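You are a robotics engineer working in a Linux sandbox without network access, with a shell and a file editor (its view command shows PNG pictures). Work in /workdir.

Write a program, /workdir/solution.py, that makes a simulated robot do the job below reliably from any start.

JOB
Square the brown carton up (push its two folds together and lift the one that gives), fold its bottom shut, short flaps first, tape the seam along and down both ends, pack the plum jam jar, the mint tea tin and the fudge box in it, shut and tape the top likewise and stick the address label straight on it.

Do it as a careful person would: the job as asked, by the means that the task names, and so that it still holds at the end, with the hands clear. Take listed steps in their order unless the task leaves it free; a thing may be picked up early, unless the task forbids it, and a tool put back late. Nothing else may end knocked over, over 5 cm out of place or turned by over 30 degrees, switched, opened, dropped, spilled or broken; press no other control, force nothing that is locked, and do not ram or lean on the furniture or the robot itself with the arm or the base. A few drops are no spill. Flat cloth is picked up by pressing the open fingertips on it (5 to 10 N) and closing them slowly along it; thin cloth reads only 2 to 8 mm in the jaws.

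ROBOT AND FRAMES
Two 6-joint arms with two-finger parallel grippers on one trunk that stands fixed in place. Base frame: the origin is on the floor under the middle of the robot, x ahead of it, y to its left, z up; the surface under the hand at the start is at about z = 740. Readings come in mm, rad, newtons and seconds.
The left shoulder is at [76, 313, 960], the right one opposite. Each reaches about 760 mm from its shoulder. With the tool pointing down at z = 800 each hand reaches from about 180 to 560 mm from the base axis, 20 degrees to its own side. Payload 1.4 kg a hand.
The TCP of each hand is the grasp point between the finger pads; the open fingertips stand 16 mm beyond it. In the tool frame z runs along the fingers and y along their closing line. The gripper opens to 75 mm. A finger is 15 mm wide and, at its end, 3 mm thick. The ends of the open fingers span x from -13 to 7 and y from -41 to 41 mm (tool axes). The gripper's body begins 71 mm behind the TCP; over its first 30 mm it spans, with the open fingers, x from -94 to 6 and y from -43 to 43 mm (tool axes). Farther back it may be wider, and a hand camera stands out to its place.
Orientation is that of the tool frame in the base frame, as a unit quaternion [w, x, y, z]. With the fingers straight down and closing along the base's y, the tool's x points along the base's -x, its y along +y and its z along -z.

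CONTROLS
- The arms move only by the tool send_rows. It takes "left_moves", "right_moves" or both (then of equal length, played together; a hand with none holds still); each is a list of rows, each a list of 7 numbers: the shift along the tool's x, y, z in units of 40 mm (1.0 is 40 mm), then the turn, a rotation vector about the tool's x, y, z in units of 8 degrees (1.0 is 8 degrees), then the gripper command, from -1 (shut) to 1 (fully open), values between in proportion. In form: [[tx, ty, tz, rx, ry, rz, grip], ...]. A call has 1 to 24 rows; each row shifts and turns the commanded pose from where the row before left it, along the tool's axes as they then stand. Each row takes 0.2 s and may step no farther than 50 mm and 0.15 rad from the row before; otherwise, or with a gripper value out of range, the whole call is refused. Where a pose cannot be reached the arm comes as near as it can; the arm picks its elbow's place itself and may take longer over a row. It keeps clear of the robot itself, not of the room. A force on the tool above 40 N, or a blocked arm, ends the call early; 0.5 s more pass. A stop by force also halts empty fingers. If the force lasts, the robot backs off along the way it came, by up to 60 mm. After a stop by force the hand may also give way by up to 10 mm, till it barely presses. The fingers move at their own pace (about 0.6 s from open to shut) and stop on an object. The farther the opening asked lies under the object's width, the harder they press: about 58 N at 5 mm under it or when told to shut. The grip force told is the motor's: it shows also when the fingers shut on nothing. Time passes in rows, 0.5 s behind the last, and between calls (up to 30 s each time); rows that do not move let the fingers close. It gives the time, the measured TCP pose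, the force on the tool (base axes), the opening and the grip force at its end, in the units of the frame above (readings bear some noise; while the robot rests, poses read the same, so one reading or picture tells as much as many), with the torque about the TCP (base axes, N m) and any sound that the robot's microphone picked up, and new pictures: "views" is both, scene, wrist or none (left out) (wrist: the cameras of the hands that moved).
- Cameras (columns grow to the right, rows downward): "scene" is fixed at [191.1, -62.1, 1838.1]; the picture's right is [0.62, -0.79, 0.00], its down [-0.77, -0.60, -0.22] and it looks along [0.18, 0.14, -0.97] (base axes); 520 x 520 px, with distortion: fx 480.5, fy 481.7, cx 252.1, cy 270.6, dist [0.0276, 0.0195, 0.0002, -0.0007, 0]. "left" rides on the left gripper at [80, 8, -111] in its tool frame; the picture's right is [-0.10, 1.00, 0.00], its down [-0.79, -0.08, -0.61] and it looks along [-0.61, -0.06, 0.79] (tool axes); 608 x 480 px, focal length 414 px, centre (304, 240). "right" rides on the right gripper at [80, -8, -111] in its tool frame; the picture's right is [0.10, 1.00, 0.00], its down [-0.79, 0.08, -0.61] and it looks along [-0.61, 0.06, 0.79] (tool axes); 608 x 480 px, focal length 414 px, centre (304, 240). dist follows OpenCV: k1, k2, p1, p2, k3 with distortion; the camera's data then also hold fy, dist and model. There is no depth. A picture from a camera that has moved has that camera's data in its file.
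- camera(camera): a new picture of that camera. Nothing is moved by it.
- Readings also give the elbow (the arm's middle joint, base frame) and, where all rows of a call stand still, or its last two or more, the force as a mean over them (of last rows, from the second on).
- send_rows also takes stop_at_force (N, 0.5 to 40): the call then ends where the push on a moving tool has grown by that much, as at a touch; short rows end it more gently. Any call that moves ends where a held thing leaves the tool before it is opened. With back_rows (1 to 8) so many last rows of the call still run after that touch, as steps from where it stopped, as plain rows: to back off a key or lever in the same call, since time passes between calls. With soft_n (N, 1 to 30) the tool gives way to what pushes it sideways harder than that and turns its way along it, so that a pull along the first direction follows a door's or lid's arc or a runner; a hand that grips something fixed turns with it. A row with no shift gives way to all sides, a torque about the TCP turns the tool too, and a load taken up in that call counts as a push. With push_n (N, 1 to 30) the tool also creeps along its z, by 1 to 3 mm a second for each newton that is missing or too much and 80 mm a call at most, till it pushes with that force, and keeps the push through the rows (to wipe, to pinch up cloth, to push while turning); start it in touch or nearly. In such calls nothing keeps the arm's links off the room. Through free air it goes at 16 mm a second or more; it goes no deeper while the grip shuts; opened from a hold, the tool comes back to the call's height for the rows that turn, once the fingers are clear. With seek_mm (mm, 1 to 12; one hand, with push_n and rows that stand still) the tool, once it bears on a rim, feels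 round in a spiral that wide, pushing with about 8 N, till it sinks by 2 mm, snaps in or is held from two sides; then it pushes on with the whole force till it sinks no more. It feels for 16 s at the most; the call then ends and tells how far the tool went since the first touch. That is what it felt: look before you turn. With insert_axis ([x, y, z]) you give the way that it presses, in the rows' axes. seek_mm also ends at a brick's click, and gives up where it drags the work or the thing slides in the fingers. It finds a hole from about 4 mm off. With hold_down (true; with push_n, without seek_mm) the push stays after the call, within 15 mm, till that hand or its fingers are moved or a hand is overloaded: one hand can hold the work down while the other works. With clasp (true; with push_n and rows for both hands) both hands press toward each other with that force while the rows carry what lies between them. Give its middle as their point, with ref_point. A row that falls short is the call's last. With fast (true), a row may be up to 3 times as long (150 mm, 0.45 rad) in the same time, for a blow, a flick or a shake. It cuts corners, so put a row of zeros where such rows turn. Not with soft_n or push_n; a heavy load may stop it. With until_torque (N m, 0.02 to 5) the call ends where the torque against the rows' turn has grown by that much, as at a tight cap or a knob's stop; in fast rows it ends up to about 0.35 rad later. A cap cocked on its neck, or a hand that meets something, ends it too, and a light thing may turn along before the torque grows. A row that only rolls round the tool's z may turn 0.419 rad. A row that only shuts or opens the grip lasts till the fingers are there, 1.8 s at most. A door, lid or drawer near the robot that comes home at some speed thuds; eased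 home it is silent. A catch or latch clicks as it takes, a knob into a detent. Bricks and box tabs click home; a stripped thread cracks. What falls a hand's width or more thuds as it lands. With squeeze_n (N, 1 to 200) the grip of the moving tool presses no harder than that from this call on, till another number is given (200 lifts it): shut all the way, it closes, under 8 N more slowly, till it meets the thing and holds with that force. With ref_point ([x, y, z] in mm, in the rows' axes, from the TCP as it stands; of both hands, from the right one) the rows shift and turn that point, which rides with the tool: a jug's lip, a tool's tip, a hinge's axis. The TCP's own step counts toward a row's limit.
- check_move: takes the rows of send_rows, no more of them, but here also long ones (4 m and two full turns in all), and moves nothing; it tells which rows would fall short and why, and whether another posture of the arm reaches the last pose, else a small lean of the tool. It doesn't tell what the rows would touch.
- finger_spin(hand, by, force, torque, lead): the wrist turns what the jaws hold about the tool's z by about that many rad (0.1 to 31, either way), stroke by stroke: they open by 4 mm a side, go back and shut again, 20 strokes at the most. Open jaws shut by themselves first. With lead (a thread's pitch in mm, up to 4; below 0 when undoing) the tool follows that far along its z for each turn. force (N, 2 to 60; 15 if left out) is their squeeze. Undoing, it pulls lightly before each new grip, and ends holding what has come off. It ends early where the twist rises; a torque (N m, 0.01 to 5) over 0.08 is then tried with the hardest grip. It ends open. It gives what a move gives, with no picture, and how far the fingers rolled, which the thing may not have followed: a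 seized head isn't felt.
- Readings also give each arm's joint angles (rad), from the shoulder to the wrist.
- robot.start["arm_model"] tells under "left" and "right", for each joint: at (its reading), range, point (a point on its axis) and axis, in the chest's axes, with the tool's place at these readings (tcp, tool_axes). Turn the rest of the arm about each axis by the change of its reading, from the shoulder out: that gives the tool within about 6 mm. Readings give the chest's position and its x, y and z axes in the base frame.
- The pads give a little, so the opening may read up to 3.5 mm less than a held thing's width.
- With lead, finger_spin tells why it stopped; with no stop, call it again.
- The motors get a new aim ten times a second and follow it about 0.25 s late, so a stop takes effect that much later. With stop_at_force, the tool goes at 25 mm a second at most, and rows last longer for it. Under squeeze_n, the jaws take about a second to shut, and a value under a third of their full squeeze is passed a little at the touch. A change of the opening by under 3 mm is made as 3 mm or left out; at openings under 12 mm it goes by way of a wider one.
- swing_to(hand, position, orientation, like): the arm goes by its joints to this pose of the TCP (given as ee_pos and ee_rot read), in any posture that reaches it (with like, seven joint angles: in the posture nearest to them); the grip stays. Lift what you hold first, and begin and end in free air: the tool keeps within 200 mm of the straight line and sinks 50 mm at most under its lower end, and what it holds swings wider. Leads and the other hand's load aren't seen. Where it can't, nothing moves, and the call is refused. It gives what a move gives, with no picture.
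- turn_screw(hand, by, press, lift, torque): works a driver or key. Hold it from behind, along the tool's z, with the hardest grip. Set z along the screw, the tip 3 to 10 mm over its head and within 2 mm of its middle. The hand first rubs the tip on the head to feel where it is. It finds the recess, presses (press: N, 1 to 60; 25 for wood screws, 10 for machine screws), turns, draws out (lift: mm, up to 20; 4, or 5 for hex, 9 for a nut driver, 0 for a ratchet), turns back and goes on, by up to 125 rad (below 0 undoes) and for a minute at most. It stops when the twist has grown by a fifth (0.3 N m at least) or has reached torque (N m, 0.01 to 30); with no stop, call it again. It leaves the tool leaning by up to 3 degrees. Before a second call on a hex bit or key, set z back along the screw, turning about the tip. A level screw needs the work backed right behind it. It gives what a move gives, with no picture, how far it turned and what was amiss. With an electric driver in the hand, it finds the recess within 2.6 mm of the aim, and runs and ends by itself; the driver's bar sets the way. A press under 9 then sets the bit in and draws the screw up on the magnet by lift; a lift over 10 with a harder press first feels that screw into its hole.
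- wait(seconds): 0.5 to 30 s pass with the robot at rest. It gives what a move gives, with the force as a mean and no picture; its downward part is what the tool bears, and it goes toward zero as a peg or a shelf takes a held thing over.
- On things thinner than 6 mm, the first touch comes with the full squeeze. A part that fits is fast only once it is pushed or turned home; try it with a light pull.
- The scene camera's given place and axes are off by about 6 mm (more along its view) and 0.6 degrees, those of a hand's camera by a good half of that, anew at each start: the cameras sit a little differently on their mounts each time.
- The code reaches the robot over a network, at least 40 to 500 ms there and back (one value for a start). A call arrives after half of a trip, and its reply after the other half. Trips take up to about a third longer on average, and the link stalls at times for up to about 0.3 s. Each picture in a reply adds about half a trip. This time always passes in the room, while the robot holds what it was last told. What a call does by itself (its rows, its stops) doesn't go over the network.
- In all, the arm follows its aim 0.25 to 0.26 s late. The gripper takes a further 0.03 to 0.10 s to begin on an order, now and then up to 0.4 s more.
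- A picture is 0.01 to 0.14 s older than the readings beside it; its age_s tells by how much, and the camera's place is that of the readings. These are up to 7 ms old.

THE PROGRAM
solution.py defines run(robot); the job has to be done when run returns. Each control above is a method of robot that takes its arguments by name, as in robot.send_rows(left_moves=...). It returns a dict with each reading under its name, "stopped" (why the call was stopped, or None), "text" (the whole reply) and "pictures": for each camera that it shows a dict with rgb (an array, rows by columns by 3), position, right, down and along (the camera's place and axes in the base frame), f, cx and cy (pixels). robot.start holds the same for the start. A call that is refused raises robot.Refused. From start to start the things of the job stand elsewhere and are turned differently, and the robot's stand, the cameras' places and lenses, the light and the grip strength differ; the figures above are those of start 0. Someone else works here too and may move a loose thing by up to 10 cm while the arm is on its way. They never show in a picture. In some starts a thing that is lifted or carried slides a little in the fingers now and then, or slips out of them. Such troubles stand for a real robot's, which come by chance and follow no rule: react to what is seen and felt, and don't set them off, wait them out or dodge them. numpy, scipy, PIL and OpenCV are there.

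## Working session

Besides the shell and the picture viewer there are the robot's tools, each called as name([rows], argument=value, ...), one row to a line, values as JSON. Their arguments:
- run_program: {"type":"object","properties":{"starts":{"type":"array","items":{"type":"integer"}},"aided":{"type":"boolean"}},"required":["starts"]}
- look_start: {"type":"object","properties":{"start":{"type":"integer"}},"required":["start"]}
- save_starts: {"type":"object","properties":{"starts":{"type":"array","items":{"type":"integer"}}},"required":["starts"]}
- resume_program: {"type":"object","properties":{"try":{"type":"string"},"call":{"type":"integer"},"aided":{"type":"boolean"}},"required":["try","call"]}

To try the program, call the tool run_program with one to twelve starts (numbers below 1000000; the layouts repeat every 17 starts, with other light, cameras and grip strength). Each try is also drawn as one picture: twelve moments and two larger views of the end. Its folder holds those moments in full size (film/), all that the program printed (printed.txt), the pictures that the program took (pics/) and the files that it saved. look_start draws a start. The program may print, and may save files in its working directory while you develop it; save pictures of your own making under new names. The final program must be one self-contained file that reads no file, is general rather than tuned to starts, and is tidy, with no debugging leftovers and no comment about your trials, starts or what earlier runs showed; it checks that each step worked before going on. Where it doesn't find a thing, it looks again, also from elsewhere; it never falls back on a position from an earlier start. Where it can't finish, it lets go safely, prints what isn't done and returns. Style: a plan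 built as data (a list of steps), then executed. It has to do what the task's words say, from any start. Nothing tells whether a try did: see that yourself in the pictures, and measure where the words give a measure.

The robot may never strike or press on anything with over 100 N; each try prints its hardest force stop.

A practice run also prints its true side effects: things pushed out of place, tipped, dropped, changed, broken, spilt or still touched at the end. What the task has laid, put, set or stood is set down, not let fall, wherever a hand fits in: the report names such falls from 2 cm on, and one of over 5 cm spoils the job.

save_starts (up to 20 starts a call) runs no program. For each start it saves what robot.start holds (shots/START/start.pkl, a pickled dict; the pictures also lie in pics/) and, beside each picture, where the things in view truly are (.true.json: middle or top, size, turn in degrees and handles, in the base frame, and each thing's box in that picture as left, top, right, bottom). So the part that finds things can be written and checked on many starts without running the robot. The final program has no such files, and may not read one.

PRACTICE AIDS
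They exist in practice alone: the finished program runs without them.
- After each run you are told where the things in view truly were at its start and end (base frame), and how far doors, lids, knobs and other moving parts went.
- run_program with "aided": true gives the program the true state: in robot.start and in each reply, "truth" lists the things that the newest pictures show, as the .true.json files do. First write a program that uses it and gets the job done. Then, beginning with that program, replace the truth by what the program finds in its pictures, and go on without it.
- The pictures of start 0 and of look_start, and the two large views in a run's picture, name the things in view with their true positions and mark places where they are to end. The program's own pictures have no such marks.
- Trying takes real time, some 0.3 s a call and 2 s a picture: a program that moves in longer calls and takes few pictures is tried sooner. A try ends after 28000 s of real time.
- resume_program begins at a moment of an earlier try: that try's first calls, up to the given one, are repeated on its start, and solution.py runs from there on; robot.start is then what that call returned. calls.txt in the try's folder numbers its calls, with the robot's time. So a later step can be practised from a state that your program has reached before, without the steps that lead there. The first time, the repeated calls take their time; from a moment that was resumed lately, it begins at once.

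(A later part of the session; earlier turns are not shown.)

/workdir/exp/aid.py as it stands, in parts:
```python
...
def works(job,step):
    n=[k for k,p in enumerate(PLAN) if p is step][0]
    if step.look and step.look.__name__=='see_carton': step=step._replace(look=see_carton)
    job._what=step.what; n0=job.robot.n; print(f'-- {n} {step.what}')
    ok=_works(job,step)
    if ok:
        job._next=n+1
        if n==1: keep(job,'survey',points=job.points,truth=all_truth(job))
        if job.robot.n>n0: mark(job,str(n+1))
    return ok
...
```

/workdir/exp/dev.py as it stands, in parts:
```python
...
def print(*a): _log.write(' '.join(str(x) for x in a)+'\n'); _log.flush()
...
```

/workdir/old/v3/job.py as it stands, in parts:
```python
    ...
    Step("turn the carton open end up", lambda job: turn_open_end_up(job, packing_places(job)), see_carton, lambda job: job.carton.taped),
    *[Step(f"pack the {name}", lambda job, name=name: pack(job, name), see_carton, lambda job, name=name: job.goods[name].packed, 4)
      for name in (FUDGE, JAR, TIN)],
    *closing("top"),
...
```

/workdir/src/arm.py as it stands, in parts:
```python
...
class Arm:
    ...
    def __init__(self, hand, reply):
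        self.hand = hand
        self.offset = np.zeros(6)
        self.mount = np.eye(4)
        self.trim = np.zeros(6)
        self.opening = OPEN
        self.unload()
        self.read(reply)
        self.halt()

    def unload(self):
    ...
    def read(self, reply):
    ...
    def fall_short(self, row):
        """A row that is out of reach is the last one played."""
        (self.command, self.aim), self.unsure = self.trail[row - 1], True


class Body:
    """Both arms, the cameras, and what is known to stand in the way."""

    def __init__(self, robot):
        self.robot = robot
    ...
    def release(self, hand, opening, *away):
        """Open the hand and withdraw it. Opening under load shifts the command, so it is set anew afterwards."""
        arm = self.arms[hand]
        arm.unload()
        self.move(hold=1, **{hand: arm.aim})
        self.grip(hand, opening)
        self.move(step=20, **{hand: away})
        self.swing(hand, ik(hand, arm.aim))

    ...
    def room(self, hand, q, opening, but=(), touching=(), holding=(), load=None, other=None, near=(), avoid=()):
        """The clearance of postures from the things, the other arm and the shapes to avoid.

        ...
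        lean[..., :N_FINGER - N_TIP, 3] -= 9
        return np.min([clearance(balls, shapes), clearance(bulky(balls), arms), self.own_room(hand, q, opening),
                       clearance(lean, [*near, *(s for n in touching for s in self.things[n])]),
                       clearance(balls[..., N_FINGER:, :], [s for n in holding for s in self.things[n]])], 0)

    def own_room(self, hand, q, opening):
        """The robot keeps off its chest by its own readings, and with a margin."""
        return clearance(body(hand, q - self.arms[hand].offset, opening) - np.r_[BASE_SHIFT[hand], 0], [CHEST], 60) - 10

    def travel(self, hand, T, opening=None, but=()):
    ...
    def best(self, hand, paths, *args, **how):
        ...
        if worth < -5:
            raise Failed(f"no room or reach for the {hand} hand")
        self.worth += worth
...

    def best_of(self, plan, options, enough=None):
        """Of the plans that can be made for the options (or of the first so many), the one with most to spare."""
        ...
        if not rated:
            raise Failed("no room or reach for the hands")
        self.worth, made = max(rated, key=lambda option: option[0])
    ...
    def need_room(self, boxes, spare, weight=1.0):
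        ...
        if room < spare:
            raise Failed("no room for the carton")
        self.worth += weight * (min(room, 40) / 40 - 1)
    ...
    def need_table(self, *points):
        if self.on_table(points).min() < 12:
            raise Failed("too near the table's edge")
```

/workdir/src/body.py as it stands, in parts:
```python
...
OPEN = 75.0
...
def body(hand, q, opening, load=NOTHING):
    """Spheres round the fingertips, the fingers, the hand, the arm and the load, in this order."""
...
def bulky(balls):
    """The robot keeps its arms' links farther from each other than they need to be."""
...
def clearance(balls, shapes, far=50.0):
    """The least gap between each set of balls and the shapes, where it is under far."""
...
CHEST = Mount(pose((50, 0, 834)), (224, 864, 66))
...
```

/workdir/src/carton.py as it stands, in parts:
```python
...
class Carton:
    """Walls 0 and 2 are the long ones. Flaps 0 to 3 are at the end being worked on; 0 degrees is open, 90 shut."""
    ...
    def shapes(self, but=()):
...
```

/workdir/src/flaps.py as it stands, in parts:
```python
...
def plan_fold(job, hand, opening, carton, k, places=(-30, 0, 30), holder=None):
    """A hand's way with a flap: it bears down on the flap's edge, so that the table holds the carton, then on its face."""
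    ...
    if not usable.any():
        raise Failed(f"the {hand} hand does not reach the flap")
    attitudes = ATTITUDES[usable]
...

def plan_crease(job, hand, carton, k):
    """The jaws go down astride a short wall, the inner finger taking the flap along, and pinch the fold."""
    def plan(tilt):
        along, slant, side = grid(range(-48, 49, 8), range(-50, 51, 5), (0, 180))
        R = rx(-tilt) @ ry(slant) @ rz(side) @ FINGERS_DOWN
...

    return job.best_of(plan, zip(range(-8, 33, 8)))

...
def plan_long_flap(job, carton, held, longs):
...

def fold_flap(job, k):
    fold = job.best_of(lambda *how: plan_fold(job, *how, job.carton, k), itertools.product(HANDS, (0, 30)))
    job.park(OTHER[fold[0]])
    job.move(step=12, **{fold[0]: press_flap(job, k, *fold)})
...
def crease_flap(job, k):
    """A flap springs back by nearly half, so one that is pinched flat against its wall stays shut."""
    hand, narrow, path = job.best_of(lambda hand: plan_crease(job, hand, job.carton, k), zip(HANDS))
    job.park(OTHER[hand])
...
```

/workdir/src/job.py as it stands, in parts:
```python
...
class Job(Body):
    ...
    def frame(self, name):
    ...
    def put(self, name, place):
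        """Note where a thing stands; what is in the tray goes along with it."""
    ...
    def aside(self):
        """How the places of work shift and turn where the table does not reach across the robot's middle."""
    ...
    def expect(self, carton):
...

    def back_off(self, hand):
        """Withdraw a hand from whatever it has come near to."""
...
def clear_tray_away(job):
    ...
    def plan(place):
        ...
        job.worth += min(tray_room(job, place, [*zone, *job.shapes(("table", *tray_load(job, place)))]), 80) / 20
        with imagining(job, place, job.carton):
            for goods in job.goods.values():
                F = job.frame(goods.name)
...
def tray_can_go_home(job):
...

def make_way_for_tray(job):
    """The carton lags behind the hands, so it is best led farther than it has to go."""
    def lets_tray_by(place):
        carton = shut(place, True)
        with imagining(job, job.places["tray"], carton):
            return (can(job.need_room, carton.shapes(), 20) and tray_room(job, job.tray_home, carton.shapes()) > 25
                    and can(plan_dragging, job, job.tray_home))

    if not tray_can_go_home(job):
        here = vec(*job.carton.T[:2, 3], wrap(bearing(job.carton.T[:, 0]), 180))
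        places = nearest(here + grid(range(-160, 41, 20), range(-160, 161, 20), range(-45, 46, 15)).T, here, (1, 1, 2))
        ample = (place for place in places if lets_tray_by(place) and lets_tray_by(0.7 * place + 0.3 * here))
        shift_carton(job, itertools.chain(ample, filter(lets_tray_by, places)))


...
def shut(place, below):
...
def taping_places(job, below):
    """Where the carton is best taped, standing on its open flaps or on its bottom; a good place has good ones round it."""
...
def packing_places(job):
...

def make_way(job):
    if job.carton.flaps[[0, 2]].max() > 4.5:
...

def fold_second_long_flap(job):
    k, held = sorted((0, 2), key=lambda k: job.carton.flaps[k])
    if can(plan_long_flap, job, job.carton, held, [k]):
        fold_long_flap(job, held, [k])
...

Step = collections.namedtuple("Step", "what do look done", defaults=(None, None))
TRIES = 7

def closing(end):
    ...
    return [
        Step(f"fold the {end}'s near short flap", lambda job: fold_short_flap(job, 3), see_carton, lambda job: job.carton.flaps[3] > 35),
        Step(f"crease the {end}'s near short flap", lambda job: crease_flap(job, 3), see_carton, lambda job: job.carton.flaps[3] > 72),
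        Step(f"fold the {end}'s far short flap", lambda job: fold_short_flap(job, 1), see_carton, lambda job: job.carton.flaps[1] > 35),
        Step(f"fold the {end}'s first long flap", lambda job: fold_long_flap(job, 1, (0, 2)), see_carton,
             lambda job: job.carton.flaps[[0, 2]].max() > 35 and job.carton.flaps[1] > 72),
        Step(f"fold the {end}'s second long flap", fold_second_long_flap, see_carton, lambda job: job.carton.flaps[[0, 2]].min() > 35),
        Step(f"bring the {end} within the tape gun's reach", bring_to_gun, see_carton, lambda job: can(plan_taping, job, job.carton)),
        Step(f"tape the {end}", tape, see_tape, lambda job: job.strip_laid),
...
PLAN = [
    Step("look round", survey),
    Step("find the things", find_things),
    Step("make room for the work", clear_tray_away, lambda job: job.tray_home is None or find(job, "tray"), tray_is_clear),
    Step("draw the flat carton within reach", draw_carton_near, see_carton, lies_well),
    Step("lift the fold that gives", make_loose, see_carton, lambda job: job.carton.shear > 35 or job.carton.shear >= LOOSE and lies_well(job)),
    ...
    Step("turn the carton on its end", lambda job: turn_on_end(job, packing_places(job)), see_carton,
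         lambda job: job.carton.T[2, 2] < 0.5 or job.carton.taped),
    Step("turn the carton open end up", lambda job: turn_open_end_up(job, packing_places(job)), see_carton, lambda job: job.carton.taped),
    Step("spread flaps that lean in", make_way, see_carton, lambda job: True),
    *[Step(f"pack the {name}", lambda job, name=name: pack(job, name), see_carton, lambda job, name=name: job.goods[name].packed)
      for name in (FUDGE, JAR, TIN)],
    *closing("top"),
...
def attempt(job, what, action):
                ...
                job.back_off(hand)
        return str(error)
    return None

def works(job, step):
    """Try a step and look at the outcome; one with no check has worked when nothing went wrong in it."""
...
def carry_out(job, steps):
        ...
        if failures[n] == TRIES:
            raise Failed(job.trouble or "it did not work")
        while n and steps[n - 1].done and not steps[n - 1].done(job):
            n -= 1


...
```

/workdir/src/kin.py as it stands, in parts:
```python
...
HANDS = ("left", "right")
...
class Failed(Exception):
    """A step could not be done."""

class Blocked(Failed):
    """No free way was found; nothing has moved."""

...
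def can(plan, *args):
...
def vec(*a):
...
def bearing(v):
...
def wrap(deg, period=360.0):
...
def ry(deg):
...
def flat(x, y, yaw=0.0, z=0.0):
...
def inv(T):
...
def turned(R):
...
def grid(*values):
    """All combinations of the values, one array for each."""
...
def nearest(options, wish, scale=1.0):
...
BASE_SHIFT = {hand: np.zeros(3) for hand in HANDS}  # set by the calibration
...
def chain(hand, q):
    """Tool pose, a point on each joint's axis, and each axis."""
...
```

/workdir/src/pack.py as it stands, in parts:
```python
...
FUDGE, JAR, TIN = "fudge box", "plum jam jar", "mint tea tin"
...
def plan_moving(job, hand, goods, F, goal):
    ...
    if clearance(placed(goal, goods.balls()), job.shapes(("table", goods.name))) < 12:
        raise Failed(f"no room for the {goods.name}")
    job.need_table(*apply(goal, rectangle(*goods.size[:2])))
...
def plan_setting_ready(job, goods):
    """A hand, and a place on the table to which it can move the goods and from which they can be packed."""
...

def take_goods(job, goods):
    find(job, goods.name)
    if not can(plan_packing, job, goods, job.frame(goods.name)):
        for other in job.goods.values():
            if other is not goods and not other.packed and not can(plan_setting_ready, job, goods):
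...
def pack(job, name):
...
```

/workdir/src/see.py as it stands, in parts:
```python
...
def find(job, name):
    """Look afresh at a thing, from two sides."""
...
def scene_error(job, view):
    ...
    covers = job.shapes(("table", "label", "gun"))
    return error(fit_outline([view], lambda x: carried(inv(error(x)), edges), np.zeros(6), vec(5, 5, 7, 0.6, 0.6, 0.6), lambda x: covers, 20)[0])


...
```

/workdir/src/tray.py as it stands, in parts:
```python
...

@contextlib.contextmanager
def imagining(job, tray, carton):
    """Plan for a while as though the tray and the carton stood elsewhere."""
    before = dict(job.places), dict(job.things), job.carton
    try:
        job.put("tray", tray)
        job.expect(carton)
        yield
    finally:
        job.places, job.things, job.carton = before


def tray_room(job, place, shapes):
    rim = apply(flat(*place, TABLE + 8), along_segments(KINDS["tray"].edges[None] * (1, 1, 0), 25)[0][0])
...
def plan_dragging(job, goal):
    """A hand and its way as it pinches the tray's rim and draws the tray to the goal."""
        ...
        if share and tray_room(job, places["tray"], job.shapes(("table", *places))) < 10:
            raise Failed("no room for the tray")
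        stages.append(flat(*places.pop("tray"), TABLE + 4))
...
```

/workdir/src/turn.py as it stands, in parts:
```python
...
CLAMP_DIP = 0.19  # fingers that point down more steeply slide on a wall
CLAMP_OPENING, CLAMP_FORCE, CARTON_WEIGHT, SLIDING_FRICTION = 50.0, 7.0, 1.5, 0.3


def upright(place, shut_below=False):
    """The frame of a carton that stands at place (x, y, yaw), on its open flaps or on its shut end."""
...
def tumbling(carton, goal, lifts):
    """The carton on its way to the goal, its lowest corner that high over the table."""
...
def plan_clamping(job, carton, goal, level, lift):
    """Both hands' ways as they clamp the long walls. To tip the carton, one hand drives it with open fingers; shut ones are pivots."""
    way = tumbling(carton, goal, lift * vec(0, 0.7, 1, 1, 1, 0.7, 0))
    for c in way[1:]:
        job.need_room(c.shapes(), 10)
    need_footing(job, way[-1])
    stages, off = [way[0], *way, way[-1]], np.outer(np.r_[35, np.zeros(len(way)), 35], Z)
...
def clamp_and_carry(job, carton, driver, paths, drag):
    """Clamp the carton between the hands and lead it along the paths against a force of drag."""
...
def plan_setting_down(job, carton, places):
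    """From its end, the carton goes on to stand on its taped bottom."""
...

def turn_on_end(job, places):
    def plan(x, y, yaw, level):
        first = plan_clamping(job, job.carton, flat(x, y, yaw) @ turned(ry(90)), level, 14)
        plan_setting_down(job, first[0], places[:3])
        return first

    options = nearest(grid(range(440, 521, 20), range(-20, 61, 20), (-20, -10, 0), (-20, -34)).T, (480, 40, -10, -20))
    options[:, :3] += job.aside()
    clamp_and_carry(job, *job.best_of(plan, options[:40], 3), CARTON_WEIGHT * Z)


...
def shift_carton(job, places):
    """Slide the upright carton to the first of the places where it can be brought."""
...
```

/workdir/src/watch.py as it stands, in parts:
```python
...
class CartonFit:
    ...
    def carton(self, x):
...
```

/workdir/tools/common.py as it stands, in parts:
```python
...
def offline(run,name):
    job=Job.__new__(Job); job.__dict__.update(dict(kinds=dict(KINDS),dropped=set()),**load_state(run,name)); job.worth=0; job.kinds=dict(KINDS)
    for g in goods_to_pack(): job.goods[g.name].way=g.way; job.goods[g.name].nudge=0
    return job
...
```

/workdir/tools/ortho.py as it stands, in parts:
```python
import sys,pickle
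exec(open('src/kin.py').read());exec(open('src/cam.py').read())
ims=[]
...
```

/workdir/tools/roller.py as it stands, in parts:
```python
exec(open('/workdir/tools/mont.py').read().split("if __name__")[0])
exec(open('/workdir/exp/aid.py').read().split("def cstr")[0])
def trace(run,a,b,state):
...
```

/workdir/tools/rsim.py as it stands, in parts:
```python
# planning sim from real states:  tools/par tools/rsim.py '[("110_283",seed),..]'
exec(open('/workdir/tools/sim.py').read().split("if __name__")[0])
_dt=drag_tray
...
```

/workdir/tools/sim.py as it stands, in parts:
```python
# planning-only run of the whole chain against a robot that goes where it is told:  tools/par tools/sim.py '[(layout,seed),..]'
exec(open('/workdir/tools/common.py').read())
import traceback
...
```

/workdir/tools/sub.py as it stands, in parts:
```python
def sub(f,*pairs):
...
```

```bash
cd /workdir && cat > /tmp/p.py <<'E'
exec(open('tools/sub.py').read().split("if __name__")[0])
sub('src/kin.py','''class Blocked(Failed):
''','''class Cramped(Failed):
    """No plan can be made from where the things stand."""


class Blocked(Cramped):
''')
sub('src/arm.py','raise Failed(f"no room or reach for the {hand} hand")','raise Cramped(f"no room or reach for the {hand} hand")',
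 'raise Failed("no room or reach for the hands")','raise Cramped("no room or reach for the hands")',
 'raise Failed("no room for the carton")','raise Cramped("no room for the carton")',
 'raise Failed("too near the table\'s edge")','raise Cramped("too near the table\'s edge")',
 '''        self.opening = OPEN
        self.unload()''','''        self.opening, self.balked = OPEN, []
        self.unload()''',
 '''        (self.command, self.aim), self.unsure = self.trail[row - 1], True
''','''        (self.command, self.aim), self.unsure = self.trail[row - 1], True
        self.balked.append(self.q)

    def shyness(self, q):
        """The added margin round postures where the robot would not go on, for fear of meeting itself."""
        return sum(8.0 * (np.abs(q - balked).max(-1) < 0.35) for balked in self.balked)
''',
 '''clearance(bulky(balls), arms), self.own_room(hand, q, opening),
''','''self.own_room(hand, q, opening),
                       clearance(bulky(balls), arms, 80) - self.arms[hand].shyness(q),
''',
 '''        return clearance(body(hand, q - self.arms[hand].offset, opening) - np.r_[BASE_SHIFT[hand], 0], [CHEST], 60) - 10
''','''        arm = self.arms[hand]
        return clearance(body(hand, q - arm.offset, opening) - np.r_[BASE_SHIFT[hand], 0], [CHEST], 90) - 10 - arm.shyness(q)
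''')
sub('src/flaps.py','raise Failed(f"the {hand} hand does not reach the flap")','raise Cramped(f"the {hand} hand does not reach the flap")')
sub('src/pack.py','raise Failed(f"no room for the {goods.name}")','raise Cramped(f"no room for the {goods.name}")')
sub('src/tray.py','raise Failed("no room for the tray")','raise Cramped("no room for the tray")')
E
python3 /tmp/p.py; grep -n "raise Failed" src/{gun,tape,label,see,find,survey,calib}.py | cut -c1-150
sed -i "s/    for g in goods_to_pack(): job.goods\[g.name\].way=g.way; job.goods\[g.name\].nudge=0/&\n    for a in job.arms.values(): a.__dict__.setdefault('balked',[])\n    job.__dict__.setdefault('stood_at',[])/" tools/common.py
sed -i "s/^        for n,g in getattr(job,\"goods\",{}).items(): g.nudge=0.*/&\n        for a in job.arms.values(): a.__dict__.setdefault('balked',[])/" exp/dev.py
cat > /tmp/e.py <<'E'
exec(open('/workdir/tools/common.py').read())
job=offline('112_402','18'); print({k:v.round() for k,v in job.places.items()}, job.taping_places.get(True))
g=job.goods[FUDGE]
F=flat(*job.places['tray'])@inv(flat(*job.places[FUDGE])); 
t=flat(671,-256,-36)@inv(flat(*job.places[FUDGE]))@flat(*job.places['tray']); job.put('tray',vec(*t[:2,3],bearing(t[:,0]))); print(job.places['tray'],job.places[FUDGE])
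job.expect(Carton(upright((474.5,-97.5,-33),True),91,job.carton.flaps))
def T(w):
    t=time.time(); print(w,can(plan_packing,job,g,job.frame(FUDGE)),can(plan_setting_ready,job,g),f'{time.time()-t:.1f}s')
T('as is')
keep=dict(job.things); job.things.pop(JAR); job.things.pop(TIN); T('others gone')
c=job.carton
for d in ((-20,20,0),(-40,0,0),(0,40,0),(-40,40,0),(-60,20,0)):
    job.things=dict(keep); job.expect(Carton(upright(vec(474.5,-97.5,-33)+d,True),91,c.flaps)); T(d)
E
python3 /tmp/e.py
```

```text
src/gun.py:30:        raise Failed("no room for the tape gun")
src/tape.py:64:        raise Failed("the far end is out of the gun's reach")
src/tape.py:106:        raise Failed("the tape does not take")
src/tape.py:127:        raise Failed("the strip did not run in one piece")
src/see.py:37:    raise Failed(f"the {name} is not to be found")
src/see.py:63:    raise Failed(f"the {name} does not stay in its place")
src/find.py:147:        raise Failed("the leaflet is not in sight")
src/calib.py:80:        raise Failed("the pictures share too little to calibrate the arms")
src/calib.py:114:        raise Failed("the arms' pictures do not agree")
{'table': array([ 321., -432.,  -49.]), 'leaflet': array([ 384., -594.,  -52.]), 'tray': array([ 666., -287.,  -38.]), 'feeder': array([  52., -485.,  -52.]), 'gun': array([-142., -599.,  -25.]), 'carton': array([ 257., -187.,  -20.]), 'fudge box': array([ 697., -246.,  -35.]), 'plum jam jar': array([ 687., -350.,   45.]), 'mint tea tin': array([ 604., -287.,   45.])} [[ 458.  -100.   -33.2]
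 [ 473.  -100.   -33.2]
 [ 458.  -100.   -39.2]
 [ 503.   -75.   -27.2]
 [ 488.  -100.   -33.2]
 [ 518.   -75.   -27.2]
 [ 503.  -100.   -33.2]
 [ 503.   -75.   -33.2]
 [ 473.  -100.   -39.2]
 [ 518.   -75.   -33.2]
 [ 533.   -75.   -27.2]
 [ 533.   -75.   -33.2]
 [ 488.  -100.   -39.2]
 [ 518.  -100.   -33.2]]
[ 639.8 -296.7  -38.6] [ 671. -256.  -36.]
as is False False 0.1s
others gone False False 0.1s
(-20, 20, 0) False True 0.3s
(-40, 0, 0) False True 0.3s
(0, 40, 0) False True 0.2s
(-40, 40, 0) False True 0.3s
(-60, 20, 0) False True 0.3s
```

```bash
cd /workdir && cat > /tmp/j.py <<'E'
import glob,re,numpy as np,collections
S=collections.defaultdict(list); n=0
for f in sorted(glob.glob('/workdir/runs/*/out.txt')):
    r=f.split('/')[-2]
    if int(r[:3])<96: continue
    n+=1; last=None; step=None
    for l in open(f):
        m=re.match(r'-- (\d+) (.*)',l)
        if m: step=m[2][:28]; continue
        m=re.match(r'\s+\d+ \[\s*(-?\d+)\s+(-?\d+)\s+(\d+)\] y(-?\d+)',l)
        if m:
            p=np.array(m.groups(),float)
            if last is not None and step: S[step].append((np.hypot(*(p-last)[:2]),abs((p[3]-last[3]+90)%180-90),r[:3]+'_'+r[9:]))
            last=p
print(n)
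for s,v in S.items():
    d=np.array([x[0] for x in v]); 
    print(f'{s:30s} n{len(v)} med {np.median(d):.0f} 95% {np.percentile(d,95):.0f}',[f'{x[0]:.0f}/{x[1]:.0f}@{x[2]}' for x in sorted(v)[-3:] if x[0]>30])
E
python3 /tmp/j.py
```

```text
110
draw the flat carton within    n88 med 53 95% 199 ['221/0@110_285', '221/0@109_234', '227/0@109_251']
lift the fold that gives       n127 med 7 95% 19 ['35/0@106_235', '36/0@105_218', '38/0@105_218']
push the folds together        n90 med 30 95% 34 ['36/0@097_152', '37/0@105_204', '41/0@106_235']
set the carton square          n94 med 44 95% 64 ['76/0@098_156', '80/0@100_201', '85/0@096_119']
stand the carton bottom up     n77 med 73 95% 133 ['137/76@099_184', '147/76@106_227', '170/76@096_125']
fold the bottom's near short   n77 med 3 95% 13 ['33/6@099_180']
crease the bottom's near sho   n78 med 6 95% 10 ['31/3@099_180']
fold the bottom's far short    n77 med 4 95% 9 ['31/1@109_249', '34/0@099_174']
fold the bottom's first long   n71 med 3 95% 12 []
fold the bottom's second lon   n77 med 9 95% 22 []
tape the bottom                n82 med 2 95% 10 []
turn the carton on its end     n67 med 46 95% 69 ['71/2@097_138', '78/11@110_239', '80/7@100_202']
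turn the carton open end up    n65 med 39 95% 74 ['76/1@099_171', '80/7@098_168', '95/2@100_202']
pack the fudge box             n80 med 1 95% 5 []
pack the plum jam jar          n79 med 1 95% 6 []
pack the mint tea tin          n71 med 1 95% 6 []
fold the top's near short fl   n64 med 0 95% 1 ['60/3@099_182']
crease the top's near short    n63 med 3 95% 5 []
fold the top's far short fla   n71 med 1 95% 3 []
fold the top's first long fl   n66 med 1 95% 3 []
fold the top's second long f   n70 med 2 95% 47 ['51/27@098_169', '54/21@099_179', '58/30@099_184']
tape the top                   n77 med 1 95% 5 ['48/25@099_182']
take the hands away            n57 med 1 95% 4 []
bring the top within the tap   n11 med 43 95% 72 ['54/11@106_225', '69/7@099_182', '76/32@098_169']
bring the bottom within the    n8 med 28 95% 88 ['59/13@099_177', '69/9@105_211', '98/8@100_194']
make way for the tray          n20 med 10 95% 130 ['129/33@112_402', '130/21@110_285', '133/20@110_302']
```

```bash
cd /workdir && cat src/label.py | head -90; sed -n 1,70p src/see.py
```

```text
# ---------------------------------------------------------------- the address label

# The label's frame: origin in the middle of the edge that overhangs the feeder, x along the label.
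LABEL, LABEL_LEVEL, LABEL_ASIDE = vec(114, 76), TABLE + 75, 24.0
LABEL_PINCH, LABEL_FREE, LABEL_DROOP = 15.0, 38.0, 12.0
LABEL_BALLS = np.array([(x, 0, z, 14) for x in (-28, 22) for z in (35, 65, 100)], float)


def holding_label(spots, dip, side, slant, aside):
    """Ways of the hand that has the label's end between its pads, one for each dip."""
    return tip_at(spots + aside * Y, (down(0, 90 - dip, side) @ ry(slant))[:, None])


def plan_peeling(job, *hold):
    """One finger goes under the label's free end, which bends up between the pads as they shut."""
    dip, back = grid(range(25, 66, 5), (35, 20, 6))
    before = np.c_[-back, 0 * back, np.minimum(back + 10, 24)]
    astride = vec(LABEL_PINCH, 0, 3) + np.outer(np.maximum(dip - 35, 0), (0.1, 0, -0.2))
    bent = LABEL_FREE * X + (LABEL_FREE - LABEL_PINCH) * np.c_[-cos(dip), 0 * dip, sin(dip)]
    spots = np.stack(np.broadcast_arrays(before, astride, bent, (LABEL_PINCH, 0, 45), (LABEL_PINCH + 10, 0, 125)), 1)
    paths = flat(*job.places["feeder"], LABEL_LEVEL) @ holding_label(spots, dip, *hold)
    return job.best("right", paths, 34, abs(dip - 30) / 25 + (35 - back) / 50, but=("arm", "label"), touching=("feeder",))


def plan_laying(job, carton, *hold):
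    """The label's far edge touches first and sticks; then the fingers swing down round it."""
    def plan(turn, aside):
        far = seam_of(carton) @ flat(0, aside, turn) @ flat(-LABEL[0] / 2, 0, 180)
        dip = np.arange(30.0, 46, 5)
        slopes = np.outer(dip + LABEL_DROOP, (1, 1, 0.7, 0.45, 0.25, 0.12, 0.12, 0.12))
        spots = (LABEL[0] - LABEL_PINCH) * np.stack([-cos(slopes), 0 * slopes, sin(slopes)], -1)
        spots += [45 * Z, 8 * Z, *np.zeros((4, 3)), (-22, 0, 3), (-50, 0, 25)]
        paths = far @ holding_label(spots, dip, *hold)
        return far, job.best("right", paths, 10, abs(dip - 35) / 30, want=8, but=("arm", "label"), touching=("carton",), load=NOTHING)

    with contextlib.suppress(Failed):
        return job.best_of(plan, itertools.product((0, 180), (LABEL_ASIDE, -LABEL_ASIDE)))
    job.worth -= 3
    return job.best_of(plan, ((90, 0), (-90, 0)))


def peel_label(job):
    def plan(side, slant, aside):
        plan_peeling(job, side, slant, aside)
        plan_laying(job, job.carton, side, slant, aside)
        job.worth -= abs(slant) / 12 + abs(aside) / 15
        return side, slant, aside

    find(job, "feeder")
    hold = job.best_of(plan, itertools.product((90, -90), range(-30, 31, 5), (0, -15, 15)))
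    path = approach(job, "right", "feeder", 34, lambda: plan_peeling(job, *hold))
    job.ease(right=path[1])
    job.move(step=4, opening=13, ramp=True, right=path[2])
    job.grasp("right", -1, 3, "label", path[0])
    job.move(step=8, hold=1, right=path[3:])
    job.arms["right"].load, job.label_hold = LABEL_BALLS, hold


def lay_label(job):
    far, path = plan_laying(job, job.carton, *job.label_hold)
    job.travel("right", path[0])
    job.ease(right=path[1])
    job.move(step=6, hold=1, right=path[2:6])
    job.release("right", 10, *path[6:])
    job.label = far @ pose(-LABEL[0] * X)


def press_label(job):
    """Dab the label down from end to end; rubbing would drag the carton along."""
    def plan(hand):
        yaw, lean = grid(range(0, 360, 180), range(-50, 51, 10))
        spots = apply(job.label, np.outer(np.linspace(LABEL[0] - 9, 9, 6), X))
        R = job.label[:3, :3] @ ry(lean) @ rz(yaw) @ FINGERS_DOWN
        paths = touch_at(spots, Z, R[:, None])
        return hand, job.best(hand, paths, 40, give(hand, paths[:, 0], Z) / 10, but=("arm",), touching=("carton",))

    hand, dabs = job.best_of(plan, zip(HANDS))
    job.park(OTHER[hand])
    job.travel(hand, shifted(dabs[0], 40 * Z), 40)
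    way = [P for T in dabs for P in (shifted(T, 14 * Z), T, *[loaded(hand, T, -7 * Z)] * 3, T, shifted(T, 14 * Z))]
    job.move(step=12, **{hand: way + [shifted(dabs[-1], 50 * Z)]})

# ---------------------------------------------------------------- looking for things

SURE = {"tray": 0.17, "feeder": 0.6, "gun": 0.38, "carton": 0.4, FUDGE: 0.27, JAR: 0.33, TIN: 0.3}  # a sure fit of the colours
CLEAR = 0.21  # least fit of the edges
MOVED = 140.0
TABLE_SPOTS = [(-230, -400), (-280, 40), (-100, 330), (-120, -250), (-300, -300), (-80, -500), (-50, 100), (80, 400), (-230, 270)]


def locate(job, name, views, centre, reach):
    """Note the thing's place if the pictures show it; clear edges make up for doubtful colours.

    A round thing that was dropped may lie on its side.
    """
    options = []
    for kind, turn in [(KINDS[name], 0)] + [(FALLEN[name], turn) for turn in (0, 180) if name in job.dropped and name in FALLEN]:
        for place, fit in kind.search(views, centre, reach, job.table):
            if fit > 0.72 * SURE[name]:
                place, score = kind.refine([v for v in views if v.hand], place + (0, 0, turn), job.level(name, place))
                options += [(score * fit, kind, place)] * bool(score > CLEAR * max(SURE[name] / fit, 1) ** 2)
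    if options:
        _, job.kinds[name], place = max(options, key=lambda option: option[0])
        job.put(name, place)
    return bool(options)


def look_for(job, name):
    """Go over the table with the hands' cameras till the thing shows."""
    views = [job.look("scene")]
    for spot in apply(job.frame("table"), np.c_[TABLE_SPOTS, np.zeros(len(TABLE_SPOTS))]):
        hand = HANDS[int(spot[1] < 0)]
        with contextlib.suppress(Failed):
            job.park(OTHER[hand])
            views.append(job.look_at(hand, spot, 370, dip=65))
            if locate(job, name, views, job.places["table"], 620):
                return
    raise Failed(f"the {name} is not to be found")


def find(job, name):
    """Look afresh at a thing, from two sides."""
    hand = HANDS[int(job.places[name][1] < 0)]
    job.park(OTHER[hand])
    low, high = KINDS[name].edges.min((0, 1)), KINDS[name].edges.max((0, 1))
    target = apply(job.frame(name), (low + high) / 2)
    yaw, size = bearing(target - arm_base(hand)), norm(high - low)
    views = [job.look_at(hand, target - size / 8 * rz(yaw + turn) @ X, 270 + size / 3, yaw + turn, 62) for turn in (-30, 30)]
    if not locate(job, name, views + [job.look("scene")], job.places[name], MOVED):
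        look_for(job, name)


def approach(job, hand, name, opening, plan):
    """Go to the start of the planned way to a thing; gives the way once the thing is seen to be where it leads."""
    path = plan()
    for _ in range(3):
        job.travel(hand, path[0], opening)
        before = job.frame(name)
        if not see_near(job, hand, name):
            find(job, name)
        elif gap(before, job.frame(name))[0] < 8:
            return job.frame(name) @ inv(before) @ path
        path = plan()
    raise Failed(f"the {name} does not stay in its place")


def see_near(job, hand, name):
    place, score = job.kinds[name].refine([job.look(hand)], job.places[name], job.level(name, job.places[name]), 3)
    if score > 0.25:
        job.put(name, place)
    return score > 0.25
```

```bash
cd /workdir && cat > /tmp/p.py <<'E'
exec(open('tools/sub.py').read().split("if __name__")[0])
sub('src/flaps.py','''def fold_flap(job, k):
    fold = job.best_of(lambda *how: plan_fold(job, *how, job.carton, k), itertools.product(HANDS, (0, 30)))
''','''def plan_flap(job, k):
    return job.best_of(lambda *how: plan_fold(job, *how, job.carton, k), itertools.product(HANDS, (0, 30)))


def fold_flap(job, k):
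    fold = plan_flap(job, k)
''',
'''def plan_crease(job, hand, carton, k):
    """The jaws go down astride a short wall, the inner finger taking the flap along, and pinch the fold."""
    def plan(tilt):
''','''def plan_crease(job, carton, k):
    """The jaws go down astride a short wall, the inner finger taking the flap along, and pinch the fold."""
    def plan(hand, tilt):
''',
'''    return job.best_of(plan, zip(range(-8, 33, 8)))''','''    return job.best_of(plan, itertools.product(HANDS, range(-8, 33, 8)))''',
'''job.best_of(lambda hand: plan_crease(job, hand, job.carton, k), zip(HANDS))''','''plan_crease(job, job.carton, k)''')
sub('src/turn.py','''    way = tumbling(carton, goal, lift * vec(0, 0.7, 1, 1, 1, 0.7, 0))
    for c in way[1:]:
        job.need_room(c.shapes(), 10)
''','''    way = tumbling(carton, goal, lift * vec(0, 0.7, 1, 1, 1, 0.7, 0))
    for n, c in enumerate(way[1:]):
        job.need_room(c.shapes(), min(5 * n, 10))
''',
'''def turn_on_end(job, places):
    def plan(x, y, yaw, level):
        first = plan_clamping(job, job.carton, flat(x, y, yaw) @ turned(ry(90)), level, 14)
        plan_setting_down(job, first[0], places[:3])
        return first

    options = nearest(grid(range(440, 521, 20), range(-20, 61, 20), (-20, -10, 0), (-20, -34)).T, (480, 40, -10, -20))
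    options[:, :3] += job.aside()
    clamp_and_carry(job, *job.best_of(plan, options[:40], 3), CARTON_WEIGHT * Z)
''','''def plan_on_end(job, x, y, yaw, level):
    return plan_clamping(job, job.carton, flat(*job.aside() + (x, y, yaw)) @ turned(ry(90)), level, 14)


def turn_on_end(job, places):
    """Also sets a carton right that stands on its end already, but in a poor place."""
    def plan(*how):
        first = plan_on_end(job, *how)
        plan_setting_down(job, first[0], places[:3])
        return first

    options = nearest(grid(range(440, 521, 20), range(-20, 61, 20), (-20, -10, 0), (-20, -34)).T, ON_END)
    if not job.carton.taped:
        clamp_and_carry(job, *job.best_of(plan, options[:40], 3), CARTON_WEIGHT * Z)
''',
'''CLAMP_OPENING, CLAMP_FORCE, CARTON_WEIGHT, SLIDING_FRICTION = 50.0, 7.0, 1.5, 0.3
''','''CLAMP_OPENING, CLAMP_FORCE, CARTON_WEIGHT, SLIDING_FRICTION = 50.0, 7.0, 1.5, 0.3
ON_END = (480, 40, -10, -20)  # where the carton is best stood on its end, and the level at which it is clamped
''')
sub('src/tray.py','''def imagining(job, tray, carton):
    """Plan for a while as though the tray and the carton stood elsewhere."""
    before = dict(job.places), dict(job.things), job.carton
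    try:
        job.put("tray", tray)
        job.expect(carton)
        yield
    finally:
        job.places, job.things, job.carton = before


''','@@','''@contextlib.contextmanager
@@''','')
sub('src/pack.py','''def take_goods(job, goods):
    find(job, goods.name)
    if not can(plan_packing, job, goods, job.frame(goods.name)):
        for other''','''def plan_taking(job, goods):
    """The goods go in at once or by way of the table, if need be after the other goods have been set aside."""
    with job.imagining():
        if not can(plan_packing, job, goods, job.frame(goods.name)):
            job.things = {name: shapes for name, shapes in job.things.items() if name not in job.goods}
            plan_setting_ready(job, goods)


def take_goods(job, goods):
    find(job, goods.name)
    if not can(plan_packing, job, goods, job.frame(goods.name)):
        plan_taking(job, goods)
        for other''')
sub('src/job.py','''    def back_off(self, hand):''','''    @contextlib.contextmanager
    def imagining(self):
        """Whatever is noted meanwhile of where the things stand is forgotten afterwards."""
        before = dict(self.places), dict(self.things), self.carton
        try:
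            yield
        finally:
            self.places, self.things, self.carton = before

    def back_off(self, hand):''',
'''        with imagining(job, place, job.carton):
''','''        with job.imagining():
            job.put("tray", place)
''',
'''def make_way_for_tray(job):
    """The carton lags behind the hands, so it is best led farther than it has to go."""
    def lets_tray_by(place):
        carton = shut(place, True)
        with imagining(job, job.places["tray"], carton):
            return (can(job.need_room, carton.shapes(), 20) and tray_room(job, job.tray_home, carton.shapes()) > 25
                    and can(plan_dragging, job, job.tray_home))

    if not tray_can_go_home(job):
        here = vec(*job.carton.T[:2, 3], wrap(bearing(job.carton.T[:, 0]), 180))
        places = nearest(here + grid(range(-160, 41, 20), range(-160, 161, 20), range(-45, 46, 15)).T, here, (1, 1, 2))
        ample = (place for place in places if lets_tray_by(place) and lets_tray_by(0.7 * place + 0.3 * here))
        shift_carton(job, itertools.chain(ample, filter(lets_tray_by, places)))
''','''def standing_place(carton):
    return vec(*carton.T[:2, 3], wrap(bearing(carton.T[:, 0]), 180))


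def shift_carton_for(job, plan, shifts):
    """Make the least of the shifts after which the plan can be made; the carton lags behind the hands, so an ample one is best."""
    def suits(shift):
        with job.imagining():
            job.expect(Carton(flat(*here + shift, job.carton.T[2, 3]), job.carton.shear, job.carton.flaps))
            return can(job.need_room, job.carton.shapes(), 20) and can(plan, job)

    here, shifts = standing_place(job.carton), nearest(shifts, (0, 0, 0), (1, 1, 2))
    ample = (shift for shift in shifts if suits(shift) and suits(0.7 * shift))
    shift_carton(job, (here + shift for shift in itertools.chain(ample, filter(suits, shifts))))


def make_room_for(job, plan):
    """Slide the upright carton a little, or back towards where it is taped, if that is what the plan needs."""
    if job.carton.T[2, 2] > 0.9 and not any(arm.holds for arm in job.arms.values()) and not can(plan, job):
        back = taping_places(job, job.carton.taped)[:6] - standing_place(job.carton)
        shift_carton_for(job, plan, np.vstack([back, grid(range(-70, 71, 35), range(-70, 71, 35), (-15, 0, 15)).T]))


def make_way_for_tray(job):
    def plan(job):
        if tray_room(job, job.tray_home, job.carton.shapes()) < 25:
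            raise Cramped("no room for the tray")
        plan_dragging(job, job.tray_home)

    if not tray_can_go_home(job):
        shift_carton_for(job, plan, grid(range(-160, 41, 20), range(-160, 161, 20), range(-45, 46, 15)).T)
''',
'''Step = collections.namedtuple("Step", "what do look done", defaults=(None, None))
''','''# A step's words, its action, the look at its outcome, the check, and the plan that the carton's place has to allow.
Step = collections.namedtuple("Step", "what do look done needs", defaults=(None, None, None))
''',
'''see_carton, lambda job: job.carton.flaps[3] > 35),''','''see_carton,
             lambda job: job.carton.flaps[3] > 35, lambda job: plan_flap(job, 3)),''',
'''see_carton, lambda job: job.carton.flaps[3] > 72),''','''see_carton,
             lambda job: job.carton.flaps[3] > 72, lambda job: plan_crease(job, job.carton, 3)),''',
'''see_carton, lambda job: job.carton.flaps[1] > 35),''','''see_carton,
             lambda job: job.carton.flaps[1] > 35, lambda job: plan_flap(job, 1)),''',
'''lambda job: job.carton.flaps[[0, 2]].max() > 35 and job.carton.flaps[1] > 72),''','''lambda job: job.carton.flaps[[0, 2]].max() > 35 and job.carton.flaps[1] > 72,
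             lambda job: plan_long_flap(job, job.carton, 1, (0, 2))),''',
'''fold_second_long_flap, see_carton, lambda job: job.carton.flaps[[0, 2]].min() > 35),''','''fold_second_long_flap, see_carton,
             lambda job: job.carton.flaps[[0, 2]].min() > 35, lambda job: plan_flap(job, long_flaps(job)[0])),''',
'''def fold_second_long_flap(job):
    k, held = sorted((0, 2), key=lambda k: job.carton.flaps[k])
''','''def long_flaps(job):
    """The more open one first."""
    return sorted((0, 2), key=lambda k: job.carton.flaps[k])


def fold_second_long_flap(job):
    k, held = long_flaps(job)
''',
'''         lambda job: job.carton.T[2, 2] < 0.5 or job.carton.taped),''','''         can_be_set_down, lambda job: plan_on_end(job, *ON_END)),''',
'''def make_way(job):''','''def can_be_set_down(job):
    return job.carton.taped or job.carton.T[2, 2] < 0.5 and can(plan_setting_down, job, job.carton, packing_places(job))


def make_way(job):''',
'''see_carton, lambda job, name=name: job.goods[name].packed)
      for name in (FUDGE, JAR, TIN)],''','''see_carton, lambda job, name=name: job.goods[name].packed,
           lambda job, name=name: plan_taking(job, job.goods[name])) for name in (FUDGE, JAR, TIN)],''',
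'''        return str(error)
''','''        return error
''',
'''            raise Failed(job.trouble or "it did not work")
''','''            raise Failed(job.trouble or "it did not work")
        if isinstance(job.trouble, Cramped) and steps[n].needs:
            works(job, Step("make room for the hands", lambda job: make_room_for(job, steps[n].needs), see_carton))
''')
sub('exp/aid.py','''    n=[k for k,p in enumerate(PLAN) if p is step][0]
''','''    n=([k for k,p in enumerate(PLAN) if p is step]+[-1])[0]
''','''    if ok:
''','''    if ok and n>=0:
''')
E
python3 /tmp/p.py; tools/b exp/all.py; grep -n "imagining\|plan_crease" src/*.py tools/*.py | cut -c1-140; grep -n "taped" src/carton.py; grep -n "def nearest" -A4 src/kin.py; head -22 src/tray.py | tail -10
```

```text
src/flaps.py:82:def plan_crease(job, carton, k):
src/flaps.py:181:    hand, narrow, path = plan_crease(job, job.carton, k)
src/job.py:54:    def imagining(self):
src/job.py:89:        with job.imagining():
src/job.py:119:        with job.imagining():
src/job.py:317:             lambda job: job.carton.flaps[3] > 72, lambda job: plan_crease(job, job.carton, 3)),
src/pack.py:162:    with job.imagining():
34:    def taped(self):
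158:def nearest(options, wish, scale=1.0):
159-    return options[np.argsort(norm((options - wish) * scale), kind="stable")]
160-
161-
162-# ---------------------------------------------------------------- arm model (joints in rad)
    return {name: vec(*F[:2, 3], bearing(F[:, 0])) for name, F in frames.items()}


def tray_room(job, place, shapes):
    rim = apply(flat(*place, TABLE + 8), along_segments(KINDS["tray"].edges[None] * (1, 1, 0), 25)[0][0])
    return clearance(np.c_[rim, np.zeros(len(rim))], shapes, 200.0)


def plan_dragging(job, goal):
    """A hand and its way as it pinches the tray's rim and draws the tray to the goal."""
```

```bash
cd /workdir && cat src/ORDER && wc -l src/*.py && ls tools exp old
```

```text
src/kin.py src/cam.py src/body.py src/arm.py src/calib.py src/fit.py src/carton.py src/survey.py src/square.py
src/gun.py
src/turn.py
src/flaps.py
src/tape.py
src/pack.py
src/label.py
src/find.py
src/tray.py
src/see.py src/watch.py src/job.py
   380 src/arm.py
   203 src/body.py
   120 src/calib.py
    64 src/cam.py
    47 src/carton.py
   151 src/find.py
    94 src/fit.py
   216 src/flaps.py
   127 src/gun.py
   415 src/job.py
   235 src/kin.py
    82 src/label.py
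   187 src/pack.py
    96 src/see.py
   191 src/square.py
    77 src/survey.py
   128 src/tape.py
    53 src/tray.py
   145 src/turn.py
   222 src/watch.py
  3233 total
exp:
aid.py
all.py
base.py
c1.py
chest.py
dev.py
e1.py
e2.py
e3.py
e4.py
e5.py
e6.py
e7.py
e8.py
e9.py
f1.py
g1.py
g2.py
k1.py
k2.py
k3.py
k4.py
l1.py
l2.py
l3.py
l4.py
p1.py
p2.py
p3.py
probe.py
q1.py
q2.py
q3.py
q4.py
q5.py
q6.py
q7.py
r.py
s1.py
s2.py
t1.py
t2.py
t3.py
t4.py
tapeaid.py
u1.py
u2.py
u3.py
v1.py

old:
common.py
exp
flaps_pinch.py
flaps_span.py
src
src_0930
src_1130
src_1300
src_1340
src_1445
src_1630
src_1810
src_2000
src_2200
tape1.py
turn_070.py
v2
v3

tools:
b
ba.py
build.sh
calcheck.py
common.py
corner.py
crop.py
csim.py
dry
endpic.py
ev_carton.py
ev_find.py
ev_gun.py
last
mont.py
o
ortho.py
par
rel.py
roller.py
rsim.py
s
short.py
show_carton.py
sim.py
sub.py
t
tapes.py
tapes2.py
tips.py
top.py
truth.pkl
undef.py
```

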